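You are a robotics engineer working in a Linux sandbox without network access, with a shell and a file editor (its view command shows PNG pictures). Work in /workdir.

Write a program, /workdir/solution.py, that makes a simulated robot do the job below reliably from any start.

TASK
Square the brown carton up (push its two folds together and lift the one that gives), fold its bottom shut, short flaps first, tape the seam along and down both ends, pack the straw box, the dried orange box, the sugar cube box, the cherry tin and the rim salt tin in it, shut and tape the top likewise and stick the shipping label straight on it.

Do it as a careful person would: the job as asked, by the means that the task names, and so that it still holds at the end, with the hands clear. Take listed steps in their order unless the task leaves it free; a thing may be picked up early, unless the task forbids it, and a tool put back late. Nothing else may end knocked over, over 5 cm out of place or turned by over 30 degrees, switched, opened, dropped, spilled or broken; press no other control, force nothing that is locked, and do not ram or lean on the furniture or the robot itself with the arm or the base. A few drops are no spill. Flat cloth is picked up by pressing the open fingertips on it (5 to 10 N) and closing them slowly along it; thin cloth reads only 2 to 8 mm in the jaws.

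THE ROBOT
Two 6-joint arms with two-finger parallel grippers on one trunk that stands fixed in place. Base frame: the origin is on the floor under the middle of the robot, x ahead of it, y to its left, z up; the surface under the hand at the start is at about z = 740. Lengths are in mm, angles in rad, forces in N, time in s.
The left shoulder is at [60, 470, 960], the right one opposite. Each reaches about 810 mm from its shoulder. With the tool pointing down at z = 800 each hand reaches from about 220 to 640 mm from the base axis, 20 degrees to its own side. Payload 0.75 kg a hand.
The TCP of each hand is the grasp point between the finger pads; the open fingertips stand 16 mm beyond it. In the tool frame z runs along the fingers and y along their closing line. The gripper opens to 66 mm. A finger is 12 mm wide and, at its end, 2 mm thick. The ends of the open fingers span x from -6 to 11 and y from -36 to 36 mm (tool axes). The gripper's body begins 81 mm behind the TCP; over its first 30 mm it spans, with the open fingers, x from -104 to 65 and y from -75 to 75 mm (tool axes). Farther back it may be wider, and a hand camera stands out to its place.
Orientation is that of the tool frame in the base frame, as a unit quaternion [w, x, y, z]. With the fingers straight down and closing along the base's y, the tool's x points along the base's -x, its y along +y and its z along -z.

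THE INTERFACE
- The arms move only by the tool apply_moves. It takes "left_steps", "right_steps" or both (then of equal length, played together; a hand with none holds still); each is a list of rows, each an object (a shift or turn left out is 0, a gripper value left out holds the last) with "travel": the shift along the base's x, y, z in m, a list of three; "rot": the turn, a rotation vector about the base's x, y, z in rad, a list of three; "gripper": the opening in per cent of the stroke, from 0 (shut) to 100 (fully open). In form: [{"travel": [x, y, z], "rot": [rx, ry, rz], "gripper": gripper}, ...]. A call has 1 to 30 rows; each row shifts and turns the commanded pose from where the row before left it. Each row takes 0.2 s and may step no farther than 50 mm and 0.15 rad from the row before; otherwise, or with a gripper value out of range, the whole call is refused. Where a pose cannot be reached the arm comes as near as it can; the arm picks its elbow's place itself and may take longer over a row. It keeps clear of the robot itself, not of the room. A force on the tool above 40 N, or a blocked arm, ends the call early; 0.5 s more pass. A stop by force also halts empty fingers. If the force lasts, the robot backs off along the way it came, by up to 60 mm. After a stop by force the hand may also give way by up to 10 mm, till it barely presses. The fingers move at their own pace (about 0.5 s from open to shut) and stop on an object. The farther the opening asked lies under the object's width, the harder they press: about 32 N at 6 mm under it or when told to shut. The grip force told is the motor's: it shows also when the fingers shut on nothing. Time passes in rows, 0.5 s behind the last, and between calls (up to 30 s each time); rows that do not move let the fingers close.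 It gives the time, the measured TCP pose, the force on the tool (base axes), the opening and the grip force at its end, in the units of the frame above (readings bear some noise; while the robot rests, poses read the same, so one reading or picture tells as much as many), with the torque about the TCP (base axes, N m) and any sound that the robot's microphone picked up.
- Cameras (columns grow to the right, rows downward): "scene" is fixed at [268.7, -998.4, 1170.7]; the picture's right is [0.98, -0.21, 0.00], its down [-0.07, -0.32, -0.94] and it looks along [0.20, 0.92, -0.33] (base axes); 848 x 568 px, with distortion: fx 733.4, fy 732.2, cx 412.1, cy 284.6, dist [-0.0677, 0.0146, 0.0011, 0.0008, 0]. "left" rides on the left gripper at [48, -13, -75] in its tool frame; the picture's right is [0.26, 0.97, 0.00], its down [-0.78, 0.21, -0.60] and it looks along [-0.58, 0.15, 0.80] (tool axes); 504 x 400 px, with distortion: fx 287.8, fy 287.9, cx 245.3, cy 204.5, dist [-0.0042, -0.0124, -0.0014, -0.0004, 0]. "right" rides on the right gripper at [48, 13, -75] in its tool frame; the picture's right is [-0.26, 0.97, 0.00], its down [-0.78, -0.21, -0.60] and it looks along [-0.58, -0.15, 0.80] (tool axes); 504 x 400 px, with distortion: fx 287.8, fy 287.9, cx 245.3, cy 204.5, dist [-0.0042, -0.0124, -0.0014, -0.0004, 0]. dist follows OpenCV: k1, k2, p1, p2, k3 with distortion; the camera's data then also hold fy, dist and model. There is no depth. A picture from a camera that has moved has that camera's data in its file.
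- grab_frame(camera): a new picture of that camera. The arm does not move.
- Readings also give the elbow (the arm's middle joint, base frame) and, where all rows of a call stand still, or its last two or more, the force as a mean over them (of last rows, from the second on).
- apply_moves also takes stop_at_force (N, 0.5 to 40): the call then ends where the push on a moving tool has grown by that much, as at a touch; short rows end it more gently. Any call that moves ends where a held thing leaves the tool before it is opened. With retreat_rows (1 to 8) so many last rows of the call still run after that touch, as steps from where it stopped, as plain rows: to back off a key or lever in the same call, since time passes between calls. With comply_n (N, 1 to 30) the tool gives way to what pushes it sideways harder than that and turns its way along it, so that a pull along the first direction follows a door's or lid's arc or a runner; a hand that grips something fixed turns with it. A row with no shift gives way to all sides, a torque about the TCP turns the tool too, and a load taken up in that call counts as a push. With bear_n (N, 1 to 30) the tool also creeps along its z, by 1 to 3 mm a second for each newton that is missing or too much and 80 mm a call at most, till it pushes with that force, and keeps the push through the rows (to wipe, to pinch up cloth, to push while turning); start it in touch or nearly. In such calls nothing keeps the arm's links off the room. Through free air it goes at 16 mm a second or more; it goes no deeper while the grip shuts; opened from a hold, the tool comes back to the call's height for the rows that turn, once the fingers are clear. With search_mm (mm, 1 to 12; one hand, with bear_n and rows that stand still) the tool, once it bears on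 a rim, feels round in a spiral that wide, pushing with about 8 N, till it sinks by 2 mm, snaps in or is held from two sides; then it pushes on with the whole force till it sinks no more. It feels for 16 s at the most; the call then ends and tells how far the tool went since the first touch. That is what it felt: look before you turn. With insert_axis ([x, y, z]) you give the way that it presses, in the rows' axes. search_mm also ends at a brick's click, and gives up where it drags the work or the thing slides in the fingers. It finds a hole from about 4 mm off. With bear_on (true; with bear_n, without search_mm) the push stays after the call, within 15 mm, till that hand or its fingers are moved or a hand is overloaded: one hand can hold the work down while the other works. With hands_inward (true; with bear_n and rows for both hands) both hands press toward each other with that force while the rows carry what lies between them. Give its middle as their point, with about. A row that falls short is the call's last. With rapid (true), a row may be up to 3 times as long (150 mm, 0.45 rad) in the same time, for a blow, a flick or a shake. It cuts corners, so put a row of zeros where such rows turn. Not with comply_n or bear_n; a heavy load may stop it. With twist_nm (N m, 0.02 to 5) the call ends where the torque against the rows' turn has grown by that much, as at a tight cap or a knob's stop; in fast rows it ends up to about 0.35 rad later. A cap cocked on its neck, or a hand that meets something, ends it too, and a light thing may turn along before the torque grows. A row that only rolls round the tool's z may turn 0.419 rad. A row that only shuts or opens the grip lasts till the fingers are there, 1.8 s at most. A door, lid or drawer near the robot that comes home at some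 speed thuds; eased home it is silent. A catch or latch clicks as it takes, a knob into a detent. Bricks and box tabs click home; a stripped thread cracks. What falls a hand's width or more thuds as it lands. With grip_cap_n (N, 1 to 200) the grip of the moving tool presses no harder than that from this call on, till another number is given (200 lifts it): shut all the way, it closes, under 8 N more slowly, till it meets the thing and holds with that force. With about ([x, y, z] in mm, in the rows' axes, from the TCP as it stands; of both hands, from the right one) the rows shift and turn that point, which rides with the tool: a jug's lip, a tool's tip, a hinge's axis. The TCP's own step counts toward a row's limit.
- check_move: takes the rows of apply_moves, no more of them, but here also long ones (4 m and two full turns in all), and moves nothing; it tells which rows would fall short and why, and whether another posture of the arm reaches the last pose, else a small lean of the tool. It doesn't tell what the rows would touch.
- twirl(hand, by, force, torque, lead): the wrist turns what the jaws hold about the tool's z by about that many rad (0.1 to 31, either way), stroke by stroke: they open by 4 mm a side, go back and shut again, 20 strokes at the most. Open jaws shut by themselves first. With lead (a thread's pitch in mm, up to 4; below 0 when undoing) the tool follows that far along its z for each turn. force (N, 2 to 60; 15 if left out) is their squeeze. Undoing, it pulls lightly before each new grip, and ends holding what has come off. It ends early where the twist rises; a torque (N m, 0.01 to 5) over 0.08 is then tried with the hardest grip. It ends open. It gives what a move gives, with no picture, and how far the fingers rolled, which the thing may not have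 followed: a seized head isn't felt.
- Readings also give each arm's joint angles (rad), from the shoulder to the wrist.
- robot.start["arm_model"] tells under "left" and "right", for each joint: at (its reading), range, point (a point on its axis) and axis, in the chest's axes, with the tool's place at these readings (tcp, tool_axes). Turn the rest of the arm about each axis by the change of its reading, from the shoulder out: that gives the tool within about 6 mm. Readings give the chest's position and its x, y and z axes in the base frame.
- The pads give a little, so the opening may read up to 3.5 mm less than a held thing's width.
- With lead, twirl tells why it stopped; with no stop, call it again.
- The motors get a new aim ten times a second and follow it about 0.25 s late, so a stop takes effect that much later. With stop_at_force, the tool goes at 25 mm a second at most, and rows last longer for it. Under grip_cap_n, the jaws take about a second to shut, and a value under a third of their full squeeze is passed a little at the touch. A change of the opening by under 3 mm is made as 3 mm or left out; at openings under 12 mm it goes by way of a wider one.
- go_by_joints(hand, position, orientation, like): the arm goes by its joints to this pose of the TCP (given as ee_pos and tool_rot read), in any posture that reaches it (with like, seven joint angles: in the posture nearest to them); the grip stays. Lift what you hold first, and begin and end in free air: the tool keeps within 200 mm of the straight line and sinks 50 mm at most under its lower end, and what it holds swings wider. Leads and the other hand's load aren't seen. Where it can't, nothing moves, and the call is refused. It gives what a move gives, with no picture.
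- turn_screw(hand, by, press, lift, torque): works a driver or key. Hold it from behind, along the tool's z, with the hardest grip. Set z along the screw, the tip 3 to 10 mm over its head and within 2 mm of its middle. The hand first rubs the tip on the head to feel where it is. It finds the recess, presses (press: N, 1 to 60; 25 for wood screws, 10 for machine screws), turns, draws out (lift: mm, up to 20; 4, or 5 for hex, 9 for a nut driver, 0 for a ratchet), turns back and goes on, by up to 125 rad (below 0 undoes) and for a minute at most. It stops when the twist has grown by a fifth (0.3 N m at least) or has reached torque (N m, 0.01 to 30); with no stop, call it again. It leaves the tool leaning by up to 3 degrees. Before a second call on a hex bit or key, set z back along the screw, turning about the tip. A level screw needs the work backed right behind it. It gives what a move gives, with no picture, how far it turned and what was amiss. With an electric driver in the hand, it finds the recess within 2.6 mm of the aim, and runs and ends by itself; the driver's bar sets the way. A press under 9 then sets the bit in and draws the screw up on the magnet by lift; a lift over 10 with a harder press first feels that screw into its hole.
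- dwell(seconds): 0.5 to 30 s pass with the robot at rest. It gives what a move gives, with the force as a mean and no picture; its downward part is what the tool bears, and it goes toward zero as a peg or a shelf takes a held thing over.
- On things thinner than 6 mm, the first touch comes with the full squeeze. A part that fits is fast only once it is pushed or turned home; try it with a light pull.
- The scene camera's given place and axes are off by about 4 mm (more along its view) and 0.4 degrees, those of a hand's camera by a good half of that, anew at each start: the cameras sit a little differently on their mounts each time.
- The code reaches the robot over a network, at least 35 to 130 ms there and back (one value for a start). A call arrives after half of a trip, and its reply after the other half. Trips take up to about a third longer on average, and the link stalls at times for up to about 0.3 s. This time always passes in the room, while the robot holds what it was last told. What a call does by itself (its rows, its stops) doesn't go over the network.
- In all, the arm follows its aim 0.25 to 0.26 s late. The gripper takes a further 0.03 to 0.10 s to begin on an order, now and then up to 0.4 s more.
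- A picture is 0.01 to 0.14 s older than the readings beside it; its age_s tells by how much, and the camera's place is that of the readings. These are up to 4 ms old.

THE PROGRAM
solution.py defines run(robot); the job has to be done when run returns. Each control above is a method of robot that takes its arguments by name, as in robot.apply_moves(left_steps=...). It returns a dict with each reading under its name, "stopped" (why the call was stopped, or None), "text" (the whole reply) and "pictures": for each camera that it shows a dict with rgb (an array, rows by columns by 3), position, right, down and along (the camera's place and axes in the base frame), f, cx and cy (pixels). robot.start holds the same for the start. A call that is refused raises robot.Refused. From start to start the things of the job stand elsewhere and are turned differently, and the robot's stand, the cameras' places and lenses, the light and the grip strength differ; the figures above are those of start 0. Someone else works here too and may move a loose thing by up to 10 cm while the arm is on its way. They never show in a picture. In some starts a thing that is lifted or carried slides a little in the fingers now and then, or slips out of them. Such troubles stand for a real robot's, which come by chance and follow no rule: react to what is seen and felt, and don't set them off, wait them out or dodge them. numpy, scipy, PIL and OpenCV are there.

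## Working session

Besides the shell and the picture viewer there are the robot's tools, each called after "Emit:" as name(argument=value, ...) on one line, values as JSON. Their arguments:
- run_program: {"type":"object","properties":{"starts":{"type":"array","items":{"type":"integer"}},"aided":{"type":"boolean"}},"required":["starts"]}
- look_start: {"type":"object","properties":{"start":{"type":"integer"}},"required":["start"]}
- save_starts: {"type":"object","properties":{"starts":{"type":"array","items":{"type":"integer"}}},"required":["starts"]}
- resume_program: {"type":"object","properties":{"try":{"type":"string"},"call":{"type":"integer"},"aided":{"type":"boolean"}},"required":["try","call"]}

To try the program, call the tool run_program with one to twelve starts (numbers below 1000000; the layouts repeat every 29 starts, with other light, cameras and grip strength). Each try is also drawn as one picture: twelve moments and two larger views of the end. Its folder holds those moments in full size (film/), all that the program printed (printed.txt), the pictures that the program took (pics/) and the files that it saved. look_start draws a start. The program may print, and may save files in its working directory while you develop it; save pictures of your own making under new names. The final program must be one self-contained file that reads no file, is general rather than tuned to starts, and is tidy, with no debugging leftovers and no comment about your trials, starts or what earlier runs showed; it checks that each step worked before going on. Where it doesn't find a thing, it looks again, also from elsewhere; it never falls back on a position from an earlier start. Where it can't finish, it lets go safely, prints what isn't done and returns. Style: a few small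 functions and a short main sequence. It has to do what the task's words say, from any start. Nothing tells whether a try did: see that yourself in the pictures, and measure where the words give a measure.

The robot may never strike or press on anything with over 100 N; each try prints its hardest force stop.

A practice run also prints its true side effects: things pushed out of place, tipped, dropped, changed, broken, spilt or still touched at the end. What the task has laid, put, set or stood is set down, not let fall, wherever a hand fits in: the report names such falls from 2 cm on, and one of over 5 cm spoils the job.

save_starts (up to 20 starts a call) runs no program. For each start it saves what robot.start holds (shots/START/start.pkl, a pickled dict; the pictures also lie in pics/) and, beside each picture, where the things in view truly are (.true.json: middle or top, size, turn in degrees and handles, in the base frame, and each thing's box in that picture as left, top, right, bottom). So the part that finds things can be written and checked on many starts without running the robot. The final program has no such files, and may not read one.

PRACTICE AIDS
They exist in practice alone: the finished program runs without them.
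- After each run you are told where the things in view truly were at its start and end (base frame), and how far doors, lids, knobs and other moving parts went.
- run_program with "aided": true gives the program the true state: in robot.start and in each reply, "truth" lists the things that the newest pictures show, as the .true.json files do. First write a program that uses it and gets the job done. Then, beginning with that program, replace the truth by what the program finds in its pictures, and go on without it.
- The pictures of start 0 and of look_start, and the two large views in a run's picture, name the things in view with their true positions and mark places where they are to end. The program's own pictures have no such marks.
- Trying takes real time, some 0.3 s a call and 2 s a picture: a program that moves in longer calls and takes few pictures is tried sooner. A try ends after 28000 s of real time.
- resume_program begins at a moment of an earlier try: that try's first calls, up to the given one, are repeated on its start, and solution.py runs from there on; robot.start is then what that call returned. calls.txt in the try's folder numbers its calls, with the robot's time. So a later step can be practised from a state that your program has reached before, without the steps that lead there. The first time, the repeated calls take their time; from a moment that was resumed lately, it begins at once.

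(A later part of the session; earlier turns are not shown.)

```bash
cd /workdir && sed -n 1,420p core.py
```

```text
import cv2
import numpy as np
from scipy.ndimage import map_coordinates
from scipy.optimize import least_squares
from scipy.spatial.transform import Rotation

X, Y, Z = np.eye(3)
TABLE = 740.0


class Failed(Exception):
    """A step that could not be done."""


def persist(tries, step, recover):
    """Do a step; each time that it fails, recover and begin it again."""
    for attempt in range(tries - 1):
        try:
            return step(attempt)
        except Failed as trouble:
            print(f"Trying again, as {trouble}.")
            recover()
    return step(tries - 1)


# ---------------------------------------------------------------- geometry

def vec(*values):
    return np.array(values, float)


def unit(v):
    return np.asarray(v, float) / np.linalg.norm(v)


def rot(vector):
    return cv2.Rodrigues(np.asarray(vector, float))[0]


def turn(axis, degrees):
    return rot(unit(axis) * np.radians(degrees))


def rotvec(matrix):
    return Rotation.from_matrix(matrix).as_rotvec()


def cos(degrees):
    return np.cos(np.radians(degrees))


def sin(degrees):
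    return np.sin(np.radians(degrees))


def level(degrees):
    return vec(cos(degrees), sin(degrees), 0)


def bearing(v):
    return np.degrees(np.arctan2(v[1], v[0]))


def pose(position=(0, 0, 0), axes=np.eye(3)):
    m = np.eye(4)
    m[:3, :3], m[:3, 3] = axes, position
    return m


def inverse(m):
    return pose(-m[:3, :3].T @ m[:3, 3], m[:3, :3].T)


def apply(m, points):
    return np.asarray(points, float) @ m[:3, :3].T + m[:3, 3]


def shifted(m, by):
    return pose(m[:3, 3] + by, m[:3, :3])


def axes_from(z, x=None, y=None):
    """Axes with the given z and with x (or y) as near as may be to the one given."""
    z = unit(z)
    y = unit(np.cross(z, x)) if x is not None else unit(y - z * (z @ y))
    return np.column_stack([np.cross(y, z), y, z])


def between(a, b, t):
    return pose(a[:3, 3] + (b[:3, 3] - a[:3, 3]) * t, rot(rotvec(b[:3, :3] @ a[:3, :3].T) * t) @ a[:3, :3])


def gap(a, b):
    """Distance (mm) and angle (rad) between two poses."""
    return np.linalg.norm(a[:3, 3] - b[:3, 3]), np.linalg.norm(rotvec(b[:3, :3] @ a[:3, :3].T))


# ---------------------------------------------------------------- the arms

UPPER_ARM, FOREARM, HAND, CRANK = 305.94, 300.0, 199.7, 0.1974
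LOW = vec(-3.054, -1.815, 0.035, -3.054, -1.833, -3.054)
HIGH = vec(3.054, 1.27, 3.107, 3.054, 2.199, 3.054)      # the shoulder needs less margin, as it is aimed above its sag
SOFTNESS = vec(0.33, 0.33, 0.25, 0.7, 0.4, 3.0)     # of the joints, in degrees per N m
STROKE = 66.0


class Arm:
    """Kinematics of one arm, the errors of its readings and what it was last told."""

    def __init__(self, name, side):
        self.name, self.side = name, side
        self.shoulder = vec(60, 470 * side, 960)
        self.camera = pose((48, -13 * side, -75), axes_from((-0.577, 0.154 * side, 0.802), x=(0.257 * side, 0.966, 0)))
        self.offset = np.zeros(6)       # true joint angles less the read ones
        self.mount = np.zeros(6)        # the camera's true place on the hand less the given one
        self.tip = np.zeros(3)          # the fingers' true place on the hand less the given one
        self.bias = np.zeros(6)         # learned part of how far the joints trail everywhere
        self.trim = np.zeros(6)         # and in the present posture
        self.slack = np.zeros(6)        # which way each joint last moved, -1 to 1
        self.load = np.zeros(6)         # the force that the tool is to exert, and the moment about its TCP
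        self.adrift = False             # whether its command is known only roughly
        self.read = self.q = self.aim = None

    def chain(self, q):
        """Tool pose, and a point on and the direction of each joint's axis."""
        base = rot(-self.side * q[0] * Z)
        elbow = self.shoulder + base @ rot(Y * (q[1] + CRANK)) @ Z * UPPER_ARM
        fore = base @ rot(Y * (q[1] + q[2]))
        wrist = elbow + fore[:, 2] * FOREARM
        rolled = fore @ rot(-self.side * q[3] * Z)
        tool = rolled @ rot(Y * q[4]) @ rot(-self.side * q[5] * Z)
        points = np.array([self.shoulder, self.shoulder, elbow, wrist, wrist, wrist])
        axes = np.array([-self.side * Z, base[:, 1], base[:, 1],
                         -self.side * fore[:, 2], rolled[:, 1], -self.side * tool[:, 2]])
        return pose(wrist + tool[:, 2] * HAND, tool), points, axes

    def nominal(self, q):
        return self.chain(q)[0]

    def forward(self, q):
        return self.nominal(q) @ pose(self.tip)

    def solutions(self, tool, margin=0.08):
        """The elbow-up joint angles that give this tool pose, within the joints' ranges."""
        w = apply(tool, -self.tip - Z * HAND) - self.shoulder
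        d = np.linalg.norm(w)
        if not 120 < d < UPPER_ARM + FOREARM - 3:
            return []
        heading, slope = np.arctan2(w[1], w[0]), np.arctan2(np.hypot(w[0], w[1]), w[2])
        upper = slope - np.arccos((UPPER_ARM ** 2 + d * d - FOREARM ** 2) / (2 * UPPER_ARM * d)) - CRANK
        fore = slope + np.arccos((FOREARM ** 2 + d * d - UPPER_ARM ** 2) / (2 * FOREARM * d))
        m = (rot(heading * Z) @ rot(fore * Y)).T @ tool[:3, :3]
        found = []
        for s in (1, -1):
            q = vec(-self.side * heading, upper, fore - upper, -self.side * np.arctan2(s * m[1, 2], s * m[0, 2]),
                    s * np.arccos(np.clip(m[2, 2], -1, 1)), -self.side * np.arctan2(s * m[2, 1], -s * m[2, 0]))
            if (q - self.offset > LOW + margin).all() and (q - self.offset < HIGH - margin).all():
                found.append(q)
        return found

    def solve(self, tool, near=None):
        """The joint angles nearest to the given ones, or else those with the wrist bent the usual way."""
        found = self.solutions(tool)
        if not found:
            raise Failed(f"the {self.name} arm cannot reach {np.round(tool[:3, 3])}")
        return found[0] if near is None else min(found, key=lambda q: np.abs(q - near).sum())

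    def weight_torques(self, q):
        """Torque (N m) of the arm's own weight about the shoulder and the elbow."""
        tool, (shoulder, _, elbow, wrist, _, _), axes = self.chain(q)
        ahead = np.cross(axes[1], Z) * 9.81e-3
        hand, fore = wrist + tool[:3, 2] * 75, (elbow + wrist) / 2
        return (ahead @ (0.56 * (elbow - shoulder) + 0.75 * (fore - shoulder) + hand - shoulder),
                ahead @ (0.75 * (fore - elbow) + hand - elbow))

    def true_joints(self, read):
        return read + self.offset + vec(0, np.radians(0.025) * (self.weight_torques(read)[0] - 6), 0, 0, 0, 0)

    def aim_for(self, q, slack):
        """The pose to command so that, after sag, friction and load, the joints truly stand at q."""
        shoulder, elbow = self.weight_torques(q)
        tool, points, axes = self.chain(q)
        wrist = axes @ np.cross(Z, tool[:3, 2])
        sag = vec(0, -0.18 * shoulder, -0.08 * elbow, -0.55 * wrist[3], -0.35 * wrist[4], 0)
        friction = vec(0.2, 0.44 + 0.08 * abs(shoulder), 0.45, 0.17, 0.21, 0.24)
        strain = SOFTNESS * (np.c_[np.cross(axes, tool[:3, 3] - points), axes] @ self.load) / 1000
        lead = np.radians(sag + friction * slack + strain) + self.bias + self.trim
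        return self.nominal(2 * q - self.true_joints(q) + lead)

    @property
    def goal(self):
        """Where the tool is meant to be."""
        return self.forward(self.q)

    @property
    def tool(self):
        """Where the tool truly is."""
        return self.forward(self.true_joints(self.read))


class Rig:
    """Both arms and the cameras, in true coordinates."""

    def __init__(self, robot):
        self.robot = robot
        self.left, self.right = self.arms = Arm("left", 1), Arm("right", -1)
        self.tones, self.heard = {}, ""
        self.take(robot.start)
        for arm in self.arms:
            self.jump(arm, parked(arm))

    def take(self, reply):
        if "left_ee_pos" in reply:
            self.reply = reply
            for arm in self.arms:
                arm.read = np.delete(reply[arm.name + "_joint angles"], 2).astype(float)
        return reply

    def call(self, control, **arguments):
        reply = getattr(self.robot, control)(**arguments)
        self.heard += "".join(line for line in reply["text"].splitlines() if line.startswith("heard"))
        return self.take(reply)

    def drive(self, arms, control, **arguments):
        """A call that moves these arms, and has to run to its end. A stop resets the commands of both."""
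        try:
            reply = self.call(control, **arguments)
            trouble = reply["stopped"] or "out of reach" in reply["text"] and "out of reach"
            arms = self.arms if reply["stopped"] else arms
        except self.robot.Refused as refusal:
            trouble = refusal
        if trouble:
            for arm in arms:
                self.resync(arm)
            raise Failed(f"a move was cut short ({trouble})")

    def jump(self, arm, q):
        """Go far by the robot's own planner, which also makes its command known."""
        arm.q, arm.slack, arm.trim = q, np.sign(q - arm.read), np.zeros(6)
        arm.aim, arm.adrift = arm.aim_for(q, arm.slack), False
        self.drive([arm], "go_by_joints", hand=arm.name, position=arm.aim[:3, 3].tolist(), like=np.insert(q, 2, 0).tolist(),
                   orientation=np.roll(Rotation.from_matrix(arm.aim[:3, :3]).as_quat(), 1).tolist())

    def resync(self, arm):
        arm.q, arm.slack, arm.trim, arm.load = arm.true_joints(arm.read), np.zeros(6), np.zeros(6), np.zeros(6)
        arm.aim, arm.adrift = arm.aim_for(arm.q, arm.slack), True

    def width(self, arm):
        return self.reply[arm.name + "_grip_width"]

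    def force(self, arm):
        return np.array(self.reply[arm.name + "_force"], float)

    def look(self, arm=None):
        """A new picture from a hand's camera, or from the scene's."""
        name = arm.name if arm else "scene"
        view = View(self.call("grab_frame", camera=name)["pictures"][name], arm)
        self.tones.setdefault(name, view.balance(self.tones.get(name)))
        return view

    def play(self, tracks, grips=None, loads=None, **options):
        """Run through lists of joint angles, one row each, easing into the loads."""
        count = max(len(track) for track in tracks.values())
        for first in range(0, count, 30):
            steps = {}
            for arm, track in tracks.items():
                rows = steps[arm.name + "_steps"] = []
                for i in range(first, min(first + 30, count)):
                    q = track[min(i, len(track) - 1)]
                    arm.slack = np.clip(arm.slack + (q - arm.q) / 0.004, -1, 1)
                    arm.trim = arm.trim * np.exp(-np.abs(q - arm.q) / 0.1)
                    if loads and arm in loads:
                        arm.load = arm.load + (np.pad(loads[arm], (0, 6 - len(loads[arm]))) - arm.load) / (count - i)
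                    aim = arm.aim_for(q, arm.slack)
                    distance, angle = gap(arm.aim, aim)
                    aim = between(arm.aim, aim, min(1, 49.5 / max(distance, 1), 0.149 / max(angle, 0.01)))
                    rows.append({"travel": ((aim[:3, 3] - arm.aim[:3, 3]) / 1000).tolist(),
                                 "rot": rotvec(aim[:3, :3] @ arm.aim[:3, :3].T).tolist()})
                    if grips and arm in grips:
                        rows[-1]["gripper"] = float(np.clip(100 * grips[arm] / STROKE, 0, 100))
                    arm.q, arm.aim = q, aim
            self.drive(tracks, "apply_moves", **steps, **options)

    def move(self, ways, speed=120, grips=None, **options):
        """Move the tools in straight lines through their lists of poses, in step with each other."""
        tracks = {arm: [arm.q] for arm in ways}
        for poses in zip(*ways.values()):
            starts = [arm.forward(tracks[arm][-1]) for arm in ways]
            longest = max(max(d, 330 * a) for d, a in map(gap, starts, poses))
            count = max(1, int(np.ceil(longest / (0.2 * speed))))
            for arm, start, end in zip(ways, starts, poses):
                for i in range(count):
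                    tracks[arm].append(arm.solve(between(start, end, (i + 1) / count), tracks[arm][-1]))
        self.play({arm: track[1:] for arm, track in tracks.items()}, grips, **options)

    def go(self, arm, *poses, grip=None, **options):
        self.move({arm: poses}, grips=None if grip is None else {arm: grip}, **options)

    def swing(self, targets, grips=None, speed=190):
        """Move to the given joint angles through joint space."""
        tracks = {}
        for arm, q in targets.items():
            if arm.adrift or q[4] * arm.q[4] < 0.03:
                self.jump(arm, q)
            fine = [arm.forward(arm.q + (q - arm.q) * t) for t in np.linspace(0, 1, 13)]
            longest = 12 * max(max(d, 330 * a) for d, a in map(gap, fine, fine[1:]))
            count = int(max(longest, 200 * np.abs(q - arm.q).max()) / (0.2 * speed)) + 1
            tracks[arm] = [arm.q + (q - arm.q) * (i + 1) / count for i in range(count)]
        self.play(tracks, grips)
        for arm, q in targets.items():
            if np.any(np.greater(gap(arm.tool, arm.goal), (20, 0.08))):      # its command has been reset unnoticed
                self.jump(arm, q)

    def grip(self, arm, width, **options):
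        try:
            self.play({arm: [arm.q]}, {arm: width}, **options)
        except Failed:
            if abs(self.width(arm) - width) > 5:
                raise

    def bear(self, loads, rows=4):
        """Where the tools stand, come to exert these forces."""
        self.play({arm: [arm.q] * rows for arm in loads}, loads=loads)

    def settle(self, *arms, within=1.2):
        """In free air, take out what the joints still trail. An arm that hardly follows has met something, and is left so."""
        late = dict.fromkeys(arms, np.inf)
        for _ in range(3):
            behind = {arm: gap(arm.tool, arm.goal)[0] for arm in late}
            late = {arm: by for arm, by in behind.items() if within < by < max(4.5, 0.75 * late[arm])}
            if not late:
                return
            for arm in late:
                error = arm.q - arm.true_joints(arm.read)
                off = np.abs(error) > 0.0015
                arm.bias = arm.bias + 0.1 * np.clip(error, -0.02, 0.02)
                arm.trim = arm.trim + off * np.where(error * arm.slack > 0, 0.8, 0.4) * error
                arm.slack = np.where(off, np.sign(error), arm.slack)
            self.play({arm: [arm.q] for arm in late})


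# ---------------------------------------------------------------- pictures

CARD_WARMTH = 0.35      # log(red / blue) of the carton, above the table's


class View:
    """A picture, with the true place of the camera that took it."""

    def __init__(self, picture, arm=None):
        self.rgb, self.arm = picture["rgb"], arm
        self.matrix = np.array([[picture["f"], 0, picture["cx"]], [0, picture["fy"], picture["cy"]], [0, 0, 1]])
        self.dist = np.array(picture["dist"], float)
        self.pose = pose(picture["position"], axes_from(picture["along"], x=picture["right"]))
        if arm:
            self.read = arm.read
            self.on_hand = inverse(arm.nominal(arm.read)) @ self.pose
            self.place()
        smooth = cv2.GaussianBlur(self.rgb.astype(np.float32), (0, 0), 0.7) + 4
        red, green, blue = np.log(smooth).transpose(2, 0, 1)
        self.warm, self.green, self.bright = red - blue, green - (red + blue) / 2, smooth.max(2)

    def place(self):
        """Work out a hand camera's true pose from what is known of its arm's errors."""
        arm = self.arm
        self.mounted = pose(self.on_hand[:3, 3] + arm.mount[:3], rot(arm.mount[3:]) @ self.on_hand[:3, :3])
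        self.tool = arm.forward(arm.true_joints(self.read))
        self.pose = self.tool @ self.mounted

    def balance(self, tone=None):
        """Make the colours relative to the table's; without a guess at its tone, find it beside the carton's."""
        grid = np.stack(np.meshgrid(np.arange(280, 660, 5.0), np.arange(-480, 520, 5.0), [TABLE]), -1).reshape(-1, 3)
        warm, green, bright = (self.sample(image, grid) for image in (self.warm, self.green, self.bright))
        lit = (bright > 60) & (np.abs(green) < 0.13)
        if tone is None:
            levels = np.arange(-0.2, 1.0, 0.01)
            table, card = ((np.abs(warm[lit, None] - levels - d) < 0.05).sum(0) for d in (0, CARD_WARMTH))
            tone = vec(levels[np.argmax(table * (card + 0.1 * lit.sum()))], 0.02)
        table = lit & (np.abs(warm - tone[0]) < 0.09)
        if table.sum() > 150:
            tone = vec(np.median(warm[table]), np.median(green[table]))
        self.warm, self.green = self.warm - tone[0], self.green - tone[1]
        return tone

    def cardboard(self):
        """How much each pixel looks like the carton, and how much like the table."""
        plain = ramp(np.abs(self.green - 0.01), 0.17, 0.1)
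        warm = ramp(self.warm, 0.02, CARD_WARMTH - 0.02)
        return (warm * plain * ramp(self.warm, 0.72, 0.58) * ramp(self.bright, 28, 42),
                (1 - warm) * ramp(self.bright, 45, 60))

    def tinted(self, warm, green):
        """How much each pixel has this colour, and how much another one."""
        share = (self.warm * warm + self.green * green) / (warm ** 2 + green ** 2)
        astray = np.abs(self.warm * green - self.green * warm) / (warm ** 2 + green ** 2)
        inside = ramp(share, 0.25, 0.65) * ramp(astray / np.maximum(share, 0.5), 0.5, 0.3) * ramp(self.bright, 18, 30)
        return inside, (1 - inside) * ramp(self.bright, 45, 60)

    def project(self, points, camera=None):
        camera = self.pose if camera is None else camera
        c = (np.asarray(points, float) - camera[:3, 3]) @ camera[:3, :3]
        depth = np.maximum(c[..., 2], 5)
        x, y = c[..., 0] / depth, c[..., 1] / depth
        k1, k2, p1, p2, k3 = self.dist
        r2 = np.minimum(x * x + y * y, 1.6)
        scale = 1 + r2 * (k1 + r2 * (k2 + r2 * k3))
        u = x * scale + 2 * p1 * x * y + p2 * (r2 + 2 * x * x)
        v = y * scale + p1 * (r2 + 2 * y * y) + 2 * p2 * x * y
        return np.stack([u, v], -1) * self.matrix[[0, 1], [0, 1]] + self.matrix[:2, 2]

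    def sample(self, image, points, outside=0):
        uv = self.project(points)
        return map_coordinates(image, [uv[..., 1], uv[..., 0]], order=1, cval=outside)

    def on_level(self, pixels, z):
        flat = cv2.undistortPoints(np.asarray(pixels, float).reshape(-1, 1, 2), self.matrix, self.dist).reshape(-1, 2)
        rays = np.c_[flat, np.ones(len(flat))] @ self.pose[:3, :3].T
        return self.pose[:3, 3] + rays * ((z - self.pose[2, 3]) / rays[:, 2:])
```

```bash
cd /workdir && sed -n 420,710p core.py; cat dev.py; cat solution.py
```

```text
# ---------------------------------------------------------------- fitting shapes to pictures

CUBE = np.array([[i, j, k] for i in (-0.5, 0.5) for j in (-0.5, 0.5) for k in (-0.5, 0.5)])


def block(centre, size, axes=np.eye(3)):
    return np.asarray(centre, float) + (CUBE * size) @ axes.T


def drum(centre, diameter, height):
    ring = np.linspace(0, 360, 32, endpoint=False)
    return centre + np.array([(cos(a) * diameter / 2, sin(a) * diameter / 2, z * height) for a in ring for z in (-0.5, 0.5)])


def ramp(image, low, high):
    return np.clip((image - low) / (high - low), 0, 1)


def hulls(view, parts, camera=None):
    """The picture of convex parts: their corners' pixels, the order round each, and the mask of all."""
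    pixels = view.project(parts, camera)
    rings = [cv2.convexHull(p.astype(np.float32), returnPoints=False)[:, 0] for p in pixels]
    mask = np.zeros(view.bright.shape, np.uint8)
    for p, ring in zip(pixels, rings):
        cv2.fillConvexPoly(mask, np.round(p[ring] * 8).astype(np.int32), 1, shift=3)
    return pixels, rings, cv2.morphologyEx(mask, cv2.MORPH_CLOSE, np.ones((5, 5), np.uint8))


def spots(parts, marks):
    """Points on edges, each given as part, corner, next corner and share of the way."""
    part, first, second = marks[:, :3].astype(int).T
    return parts[part, first] * (1 - marks[:, 3:]) + parts[part, second] * marks[:, 3:]


def outline(view, parts, camera=None, spacing=6):
    """Marks along the parts' common outline, with their pixels and outward normals."""
    pixels, rings, mask = hulls(view, parts, camera)
    marks, normals = [(0, 0, 0, 0)], [(0, 0)]
    for part, (p, ring) in enumerate(zip(pixels, rings)):
        for i, j in zip(ring, np.roll(ring, -1)):
            edge = p[j] - p[i]
            length = np.linalg.norm(edge)
            if 0.5 * spacing < length < 2000:
                normal = vec(edge[1], -edge[0]) / length
                count = max(1, int(length / spacing))
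                marks += [(part, i, j, (k + 0.5) / count) for k in range(count)]
                normals += [normal * np.sign(normal @ (p[i] - p.mean(0)))] * count
    marks, normals = np.array(marks, float)[1:], np.array(normals, float)[1:]
    at = view.project(spots(parts, marks), camera)
    beyond = at + 2 * normals
    keep = map_coordinates(mask, [beyond[:, 1], beyond[:, 0]], order=0, cval=1) == 0
    return marks[keep], at[keep], normals[keep]


def find_steps(inside, outside, at, normals, reach):
    """Along each normal, the pixel where 'inside' gives way to 'outside', and whether there is one."""
    along = np.arange(-reach - 3, reach + 3.1, 0.5)
    line = at[:, None] + normals[:, None] * along[None, :, None]
    ins, outs = (map_coordinates(image, [line[..., 1], line[..., 0]], order=1) for image in (inside, outside))
    ins, outs = (np.lib.stride_tricks.sliding_window_view(a, 13, axis=1) for a in (ins, outs))
    score = ins[..., :5].mean(2) * outs[..., 8:].mean(2)
    best = np.argmax(score * (1 - 0.2 * np.abs(along[6:-6]) / reach), 1)
    rows = np.arange(len(at))
    share = ins[rows, best] / (ins[rows, best] + outs[rows, best] + 1e-3)
    return score[rows, best] > 0.5, at + normals * (along[best + 6] + (share.sum(1) - 6.5) / 2)[:, None]


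def fit(pictures, build, start, sigma, reaches, spacing=6):
    """Adjust the numbers of a shape, build(numbers), until its outline lies on the pictures' edges.

    Each picture is a view, its images of inside and outside, and which of the parts they show.
    Returns the numbers and the share of the outline's visible marks that found their edge."""
    numbers = np.array(start, float)
    for reach in reaches:
        parts, matches, seen = build(numbers), [], 0
        for view, (inside, outside), which in pictures:
            marks, at, normals = outline(view, parts[which], spacing=spacing)
            if len(marks):
                found, edge = find_steps(inside, outside, at, normals, reach)
                matches.append((view, which, marks[found], edge[found], normals[found]))
                seen += (map_coordinates(inside + outside, [at[:, 1], at[:, 0]], order=0) > 0.5).sum()

        def misses(x):
            shape = build(x)
            return np.concatenate([((view.project(spots(shape[which], marks)) - edge) * normals).sum(1)
                                   for view, which, marks, edge, normals in matches] + [(x - start) / sigma])

        numbers = least_squares(misses, numbers, loss="soft_l1", f_scale=max(0.5, reach / 8),
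                                x_scale=sigma, max_nfev=14).x
    return numbers, (np.abs(misses(numbers)[:-len(numbers)]) < 1.5).sum() / max(seen, 25)


def agreement(view, inside, outside, parts):
    """The share of the parts' visible outline that lies on an edge of the picture; 1 if next to none is visible."""
    _, at, normals = outline(view, parts)
    found, edge = find_steps(inside, outside, at, normals, 3)
    seen = (map_coordinates(inside + outside, [at[:, 1], at[:, 0]], order=0) > 0.5).sum()
    return (found & (np.linalg.norm(edge - at, axis=1) < 2)).sum() / seen if seen > 30 else 1


def overlap(views, colours, parts):
    """How many more pixels of their own colour than of another these parts cover."""
    return sum((hulls(view, parts)[2] * np.subtract(*colours(view))).sum() for view in views)


def layers(views, colours, which=slice(None)):
    return [(view, colours(view), which) for view in views]


def search(views, parts, colours, headings, allowed=None):
    """The score, and the x, y and heading, at which these parts cover the most of their colour with the least round them."""
    xs, ys, height = np.arange(80, 880, 4.0), np.arange(-740, 720, 4.0), parts[..., 2].mean()
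    grid = np.stack([*np.meshgrid(xs, ys, indexing="ij"), np.full((len(xs), len(ys)), TABLE + height)], -1)
    inside, outside = np.sum([[view.sample(image, grid) for image in colours(view)] for view in views], 0)
    evidence = (inside / np.maximum(inside + outside, 1)).astype(np.float32)
    half, best = int(np.abs(parts[..., :2]).max() / 2.8) + 7, (-1, None)
    for heading in headings:
        mask = np.zeros((2 * half + 1,) * 2, np.uint8)
        for corners in parts @ turn(Z, heading).T:
            cv2.fillConvexPoly(mask, cv2.convexHull(np.round(corners[:, 1::-1] / 4 + half).astype(np.int32)), 1)
        rim = cv2.dilate(mask, cv2.getStructuringElement(cv2.MORPH_ELLIPSE, (13, 13))) - mask
        score = cv2.filter2D(evidence, -1, mask / mask.sum() - rim / rim.sum(), borderType=cv2.BORDER_CONSTANT)
        if allowed:
            score[~allowed(grid[..., :2])] = -1
        i, j = np.unravel_index(score.argmax(), score.shape)
        if score[i, j] > best[0]:
            best = score[i, j], vec(xs[i], ys[j], heading)
    return best


# ---------------------------------------------------------------- the carton's shape

LENGTH, WIDTH, BOARD, FLAP = 240.0, 170.0, 3.6, 86.0
HINGE_HEIGHTS = 51.0, 47.0      # of the long and the short flaps, from the walls' middle
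ON_FLAPS, ON_BOTTOM = HINGE_HEIGHTS[0] + FLAP, HINGE_HEIGHTS[0] + BOARD / 2      # that middle's height as it stands


def carton_parts(square, bottom=(0, 0, 0, 0), top=(0, 0, 0, 0)):
    """Walls and flaps round the carton's middle: x along it, y across it, z to its top.

    square is the angle at the folds; the flaps' angles go front, right, back, left, and 90 is shut."""
    across = vec(-cos(square), sin(square), 0) * WIDTH / 2
    corners = [X * LENGTH / 2 - across, -X * LENGTH / 2 - across, -X * LENGTH / 2 + across, X * LENGTH / 2 + across]
    parts = []
    for i in range(4):
        first, second = corners[i], corners[(i + 1) % 4]
        span, along, height = np.linalg.norm(second - first), unit(second - first), HINGE_HEIGHTS[i % 2]
        inward = vec(along[1], -along[0], 0)
        middle = (first + second - inward * BOARD) / 2
        parts.append(block(middle, (span, BOARD, 2 * height), np.column_stack([along, inward, Z])))
        for end, angle in ((-Z, bottom[i]), (Z, top[i])):
            out, face = end * cos(angle) + inward * sin(angle), inward * cos(angle) - end * sin(angle)
            parts.append(block(middle + end * height + out * FLAP / 2, (span - 4, BOARD, FLAP),
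                               np.column_stack([along, face, out])))
    return np.array(parts)


def on_table(x, y, heading, z=0):
    return pose((x, y, TABLE + z), turn(Z, heading))


LYING = np.column_stack([Y, Z, X])      # the carton on its front wall, its top away from the robot
FLAT = apply(pose(Z * (BOARD + WIDTH / 2 * sin(2)), LYING), carton_parts(2))
FINGERTIPS = np.array([[(x, side * (STROKE / 2 + y), z)
                        for z, xs, ys in ((16, (-1.2, 8.6), (0, 1.5)), (-6, (-7, 12.9), (1, 11.7)))
                        for x in xs for y in ys] for side in (1, -1)])


# ---------------------------------------------------------------- finding the flat carton, and calibrating on it

def fit_fingers(arm, views):
    """Find the camera's place on the hand from where the open fingertips show."""
    for reach in (18, 8, 4, 3):
        matches = []
        for view in views:
            view.place()
            marks, at, normals = outline(view, FINGERTIPS, view.mounted, spacing=4)
            light = ramp(view.bright / np.percentile(view.bright[:150], 70), 0.35, 0.8)
            found, edge = find_steps(1 - light, light, at, normals, reach)
            found &= spots(FINGERTIPS, marks)[:, 2] > -4
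            matches.append((view, spots(FINGERTIPS, marks[found]), edge[found], normals[found]))

        def misses(x):
            return np.concatenate([((view.project(points, shifted(view.mounted, x - arm.mount[:3])) - edge) * normals)
                                   .sum(1) for view, points, edge, normals in matches] + [x / 2.5])

        arm.mount[:3] = least_squares(misses, arm.mount[:3], loss="soft_l1", f_scale=0.5).x


def fit_arms(arms, views, place):
    """Find the errors of the arms' readings, and the flat carton's place, from pictures of it."""
    spread = np.r_[np.radians([1, 0.7, 0.7, 2, 2, 2, 0.25, 0.25, 0.25]), 1.5, 1.5, 1.5]
    sigma, start = np.r_[100, 100, 20, spread, spread], np.r_[place, np.zeros(24)]
    numbers, images = start, [view.cardboard() for view in views]

    def adopt(x):
        for arm, errors in zip(arms, x[3:].reshape(2, -1)):
            arm.offset, arm.mount[3:], arm.tip = np.split(errors, (6, 9))
        for view in views:
            view.place()
        return apply(on_table(*x[:3]), FLAT)

    for reach in (36, 24, 12, 6, 3, 3):
        parts, matches = adopt(numbers), []
        for view, (inside, outside) in zip(views, images):
            marks, at, normals = outline(view, parts, spacing=9)
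            found, edge = find_steps(inside, outside, at, normals, reach)
            matches.append((view, marks[found], edge[found], normals[found]))

        def misses(x):
            shape = adopt(x)
            return np.concatenate([((view.project(spots(shape, marks)) - edge) * normals).sum(1)
                                   for view, marks, edge, normals in matches] + [2 * (x - start) / sigma])

        numbers = least_squares(misses, numbers, loss="soft_l1", f_scale=max(0.5, reach / 8),
                                x_scale=sigma, max_nfev=20).x
    parts = adopt(numbers)
    return numbers[:3], sorted(agreement(view, *image, parts) for view, image in zip(views, images))[2]


DOWN = turn(Y, 180)


def viewpoint(arm, eye, target, down):
    """The tool pose that puts the camera at eye, with target above the picture's middle."""
    axes = axes_from(np.subtract(target, eye), y=np.asarray(down, float)) @ turn(X, -10)
    return pose(eye, axes) @ inverse(arm.camera)


def parked(arm):
    return arm.solve(pose((290, 440 * arm.side, 1100), turn(Z, -20 * arm.side) @ DOWN))


def park(rig, *arms):
    rig.swing({arm: parked(arm) for arm in arms}, {arm: STROKE for arm in arms})


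def varied_postures(arm, target, count):
    """Joint angles that show the target to the arm's camera and differ as much as may be."""
    chance, found = np.random.default_rng(0), []
    for _ in range(1500):
        eye = chance.uniform((220, -60, 1040), (480, 430, 1260)) * (1, arm.side, 1)
        tool = viewpoint(arm, eye, target, turn(Z, chance.uniform(-180, 180)) @ X)
        if tool[2, 3] > 980 and tool[0, 3] < 500 and tool[2, 2] < -0.3:
            found += [q for q in arm.solutions(tool, 0.35) if q[4] > 0.35 and abs(q[3]) < 1.5 and abs(q[5]) < 2]
    found, chosen = np.array(found), [parked(arm)]
    for _ in range(count):
        apart = np.linalg.norm((found[:, None] - np.array(chosen)) * (3, 3, 2, 1, 1, 0.7), axis=2).min(1)
        chosen.append(found[apart.argmax()])
    return sorted(chosen[1:], key=lambda q: q[5])


def overview(rig, arm, across):
    tool = viewpoint(arm, (330, 170 * arm.side + across, 1230), (440, across, TABLE), X)
    rig.swing({arm: arm.solve(tool)})
    view = rig.look(arm)
    park(rig, arm)
    return view


def survey(rig):
    """Find the flat carton and calibrate both arms on it. Returns its pose, and the pictures."""
    views = []
    for across in (0, 150, -150):
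        views += [overview(rig, arm, across) for arm in rig.arms]
        score, place = search(views, FLAT, View.cardboard, range(-45, 46, 3))
        if score > 0.5:
            break
    else:
        raise Failed("the flat carton was not found")
    for arm in rig.arms:
        for q in varied_postures(arm, vec(*place[:2], TABLE), 8):
            rig.swing({arm: q})
            views.append(rig.look(arm))
        park(rig, arm)
        fit_fingers(arm, [view for view in views if view.arm is arm])
    views.append(overview(rig, rig.left, across))
    place, agreed = fit_arms(rig.arms, views, place)
    for arm in rig.arms:
        arm.q = arm.true_joints(arm.q)
    print('survey agreement', round(agreed, 2))
    if agreed < 0.55:
        raise Failed("the pictures of the flat carton do not agree")
    return on_table(*place), views
import pickle,sys,os
from core import *
np.set_printoptions(suppress=True,linewidth=200,precision=2)
class DevRig(Rig):
    n=0; verbose=True
    def __init__(s,robot):
        s.truth={}; s.mem={}; s.states={}; super().__init__(robot)
    def take(s,r):
        s.seen=[]
        for t in r.get('truth') or []: s.truth[t['name']]=t; s.seen.append(t['name'])
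        return super().take(r)
    def call(s,control,**k):
        r=super().call(control,**k); s.n+=1
        if control=='apply_moves':
            with open('load.pkl','ab') as f: pickle.dump([(a.name,a.q,a.true_joints(a.read),a.slack,s.force(a),np.array(r[a.name+'_wrist_torque'])) for a in s.arms],f)
        extra=[l for l in r['text'].split('\n') if not l.startswith(('stops so far','left_','right_','time_s','chest','left joints','right joints','pictures','truth'))]
        if extra and control!='grab_frame': print(f'  #{s.n} >>',extra)
        return r
    def show(s,tag='',*arms):
        for a in arms or s.arms:
            t,g=a.tool,a.goal
            print(f"#{s.n} {tag} {a.name[0]} p{np.round(t[:3,3]).astype(int)} e{np.round(t[:3,3]-g[:3,3],1)} er{np.round(np.degrees(rotvec(t[:3,:3]@g[:3,:3].T)),1)} F{np.round(s.force(a)).astype(int)} w{s.width(a)} q{np.round(a.read,1)}")
    def snap(s,cam='scene',tag=''):
        cam=getattr(cam,'name',cam)
        r=s.call('grab_frame',camera=cam); p=r['pictures'][cam]; name=f'p_{s.n:03d}{tag}_{cam}'
        cv2.imwrite(name+'.png',p['rgb'][:,:,::-1])
        pickle.dump(dict(pic=p,truth=r.get('truth'),r={k:v for k,v in s.reply.items() if k not in('pictures','truth')},arms=s.arms,tones=s.tones),open(name+'.pkl','wb'))
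        return p
    def look(s,arm=None,tag=''):
        name=arm.name if arm else 'scene'
        view=View(s.snap(name,tag),arm); s.tones.setdefault(name,view.balance(s.tones.get(name))); return view
    def angles(s,tag=''):
        import io,contextlib
        b=io.StringIO()
        with contextlib.redirect_stdout(b): s._angles('')
        l=b.getvalue().split(' ',1)[1].strip(); print(f'#{s.n} {tag}',l if l!=getattr(s,'_last','') else '='); s._last=l
    def _angles(s,tag=''):
        t=s.truth; c=t.get('brown carton',{}); i=t.get('brown carton inside',{})
        short=lambda k:''.join(w[0] if w not in('back','bottom') else {'back':'k','bottom':'B'}[w] for w in k.split()[2:]).replace('tf','T').replace('Bf','B')
        print(f'#{s.n} {tag}','front' ,c.get('centre') if 'brown carton' in s.seen else None,c.get('yaw'),c.get('tilt'),'in',i.get('top'),i.get('yaw'),' '.join(f"{short(k)}={t[k]['now']:.{1 if 'wall' in k else 0}f}" for k in sorted(s.seen) if 'now' in t[k] and 'carton' in k and abs(t[k]['now'])>.9 and 'back wall' not in k))
    def item(s,it,tag,arm=None,grip=None):
        t=s.truth.get({'tape gun':'red tape gun'}.get(it.name,it.name),{}); fresh='' if t.get('name') in s.seen else 'STALE'
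        out=f"#{s.n} {it.name[:6]} {tag} true {t.get('centre')} {t.get('yaw')} tilt {t.get('tilt')} {fresh}"
        if tag=='seen': out+=f" est {np.round(it.dbg[1],1)} score {it.dbg[0]:.2f} m {it.dbg[2]:.2f}"
        if arm: out+=f" w {s.width(arm)} e {np.round(arm.tool[:3,3]-arm.goal[:3,3],1)} F {np.round(s.force(arm))}"
        if grip is not None: out+=f" held {np.round(apply(arm.tool@inverse(grip),Z*it.size[2]/2),1)}"
        print(out)
    def lab(s,tag):
        t=s.truth['shipping label']; print(f'#{s.n} label {tag}',t['centre'],t['yaw'],'tilt',t['tilt'],t['foot_top_z'],{k:v for k,v in t.items() if k not in('name','centre','size','yaw','tilt','foot_top_z','box')} if tag=='dabbed' else '','' if 'shipping label' in s.seen else 'STALE','e',np.round(s.right.tool[:3,3]-s.right.goal[:3,3]),'F',np.round(s.force(s.right)),np.round(s.force(s.left)))
    def where(s,C,square=0,flaps=()):
        print(f'#{s.n} located',np.round(C[:3,3],1),round(bearing(C[:3,0])-90,1),'sq',round(square,1),np.round(flaps),'m',round(s.dbg[1],2),end=' | '); s.angles()
    def mark(s,name):
        while name in s.states: name+='2'
        d={k:v for k,v in s.__dict__.items() if k not in('robot','reply','states')}
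        s.states[name]=pickle.dumps(d); pickle.dump(s.states,open('marks.pkl','wb')); print(f'== mark {name} at call {s.n}')
    @classmethod
    def resume(cls,robot,run,name):
        s=cls.__new__(cls); s.states=pickle.load(open(f'/workdir/runs/{run}/marks.pkl','rb'))
        s.__dict__.update(pickle.loads(s.states[name])); s.robot=robot; s.heard=''
        s.states={k:s.states[k] for k in list(s.states)[:list(s.states).index(name)+1]}
        for a in s.arms: a.adrift=getattr(a,'adrift',False); a.load=np.pad(a.load,(0,6-len(a.load)))
        s.take(robot.start); pickle.dump(s.states,open('marks.pkl','wb')); return s
DOWN=turn(Y,180)
def cal0(rig):
    rig.left.offset=np.radians([0.53,-0.1,0.1,-0.14,-2.0,0.3]); rig.left.mount=vec(3.8,1.4,-3.6,*np.radians([.19,-.43,0]))
    rig.right.offset=np.radians([1.48,0.0,-0.02,-3.08,-1.0,1.97]); rig.right.mount=vec(-1.9,-.2,2.5,*np.radians([-.25,-.15,0]))
    for a in rig.arms: rig.resync(a)
def viewpose(arm,eye,at,down):
    return pose(eye,axes_from(np.array(at,float)-eye,y=np.array(down,float)))@inverse(arm.camera)
def load(f):
    d=pickle.load(open(f,'rb')); cam=f.split('_')[-1][:-4]
    arm={'left':d['arms'][0],'right':d['arms'][1]}.get(cam); v=View(d['pic'],arm); v.d=d; v.balance(d.get('tones',{}).get(cam)); return v
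def ortho(v,frame,ur,vr,s=3,grid=20,gamma=.55):
    """picture of the xy plane of frame; x to the right, y up"""
    u=np.arange(ur[0],ur[1],1/s); w=np.arange(vr[1],vr[0],-1/s); U,V=np.meshgrid(u,w)
    uv=v.project(apply(frame,np.stack([U,V,0*U],-1))).astype(np.float32)
    im=cv2.remap(v.rgb[:,:,::-1],uv[...,0],uv[...,1],cv2.INTER_CUBIC); im=np.clip(255*(im/255.)**gamma,0,255).astype(np.uint8); o=im.copy()
    for a in range(int(np.ceil(ur[0]/grid))*grid,ur[1],grid):
        c=int((a-ur[0])*s); cv2.line(o,(c,0),(c,9999),(0,255,0),1); cv2.putText(im,str(a),(c+2,12),0,.4,(0,255,255),1)
    for a in range(int(np.ceil(vr[0]/grid))*grid,vr[1],grid):
        c=int((vr[1]-a)*s); cv2.line(o,(0,c),(9999,c),(0,255,0),1); cv2.putText(im,str(a),(2,c-2),0,.4,(0,255,255),1)
    return cv2.addWeighted(im,.75,o,.25,0)

def overlay(v,parts,colours=None,size=200,pad=14,reach=3):
    marks,at,n=outline(v,parts,spacing=4)
    if len(at)<5: return None
    c=(at.min(0)+at.max(0))/2; r=np.ptp(at,axis=0).max()/2+pad; s=size/2/r
    M=np.array([[s,0,size/2-s*c[0]],[0,s,size/2-s*c[1]]]); im=cv2.warpAffine(v.rgb[:,:,::-1],M,(size,size),flags=cv2.INTER_CUBIC)
    im=np.clip(255*(im/255.)**.7,0,255).astype(np.uint8); P=lambda p:tuple(np.round(M@np.r_[p,1]).astype(int).tolist())
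    if colours:
        f,e=find_steps(*colours(v),at,n,reach)
        for p in e[f]: cv2.circle(im,P(p),1,(255,0,0),-1)
    for p in at: cv2.circle(im,P(p),0,(0,255,0),-1)
    return im
def sheet(ims,cols,name='/workdir/v/m.png'):
    ims=[i for i in ims if i is not None]; ims+=[ims[0]*0]*(-len(ims)%cols)
    cv2.imwrite(name,np.vstack([np.hstack(ims[k:k+cols]) for k in range(0,len(ims),cols)]))
import sys; sys.path.insert(0,'/workdir')
from gun import *
import job
def go(robot):
    rig=DevRig(robot); b=job.Bench(rig); arm=rig.left; rec=[]
    for item in b.items:
        room,grip=job.best_grip(arm,item,item.pose,job.packing_grips(item),b.solids(item,(b.flat,(274,410,20))),0.4)
        if room<0.03: room,grip=job.best_grip(arm,item,item.pose,job.any_grips(item),b.solids(item,(b.flat,(274,410,20))))
        if room<0.03: continue
        try:
            way=lifting(arm,item.pose@grip); above(rig,{arm:way[-1]},0,{arm:STROKE})
            rig.go(arm,way[0],speed=180); item.find([rig.look(arm)]); rig.item(item,'seen')
            def shot(tag):
                rig.look(arm); rec.append((rig.n,item.name,tag,item.pose.copy(),grip,rig.truth[item.name]['centre'])); pickle.dump(rec,open('rec.pkl','wb')); rig.item(item,tag)
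            way=lifting(arm,item.pose@grip); rig.go(arm,way[1],grip=opening(item)); rig.settle(arm); shot('near')
            t=np.array(rig.truth[item.name]['centre'][:2])
            if np.linalg.norm(t-item.pose[:2,3])<9:
                rig.go(arm,way[2],speed=60); shot('at')
                if not item.round:
                    for d in (-0.3,0.3):
                        rig.go(arm,shifted(way[2],item.pose[:3,0]*d*item.size[0]+Z*4),speed=80); shot(f'{d}')
            rig.go(arm,*way[3:],speed=180)
        except Failed as e: print(e); job.withdraw(rig,arm)
run=logged(go)
```

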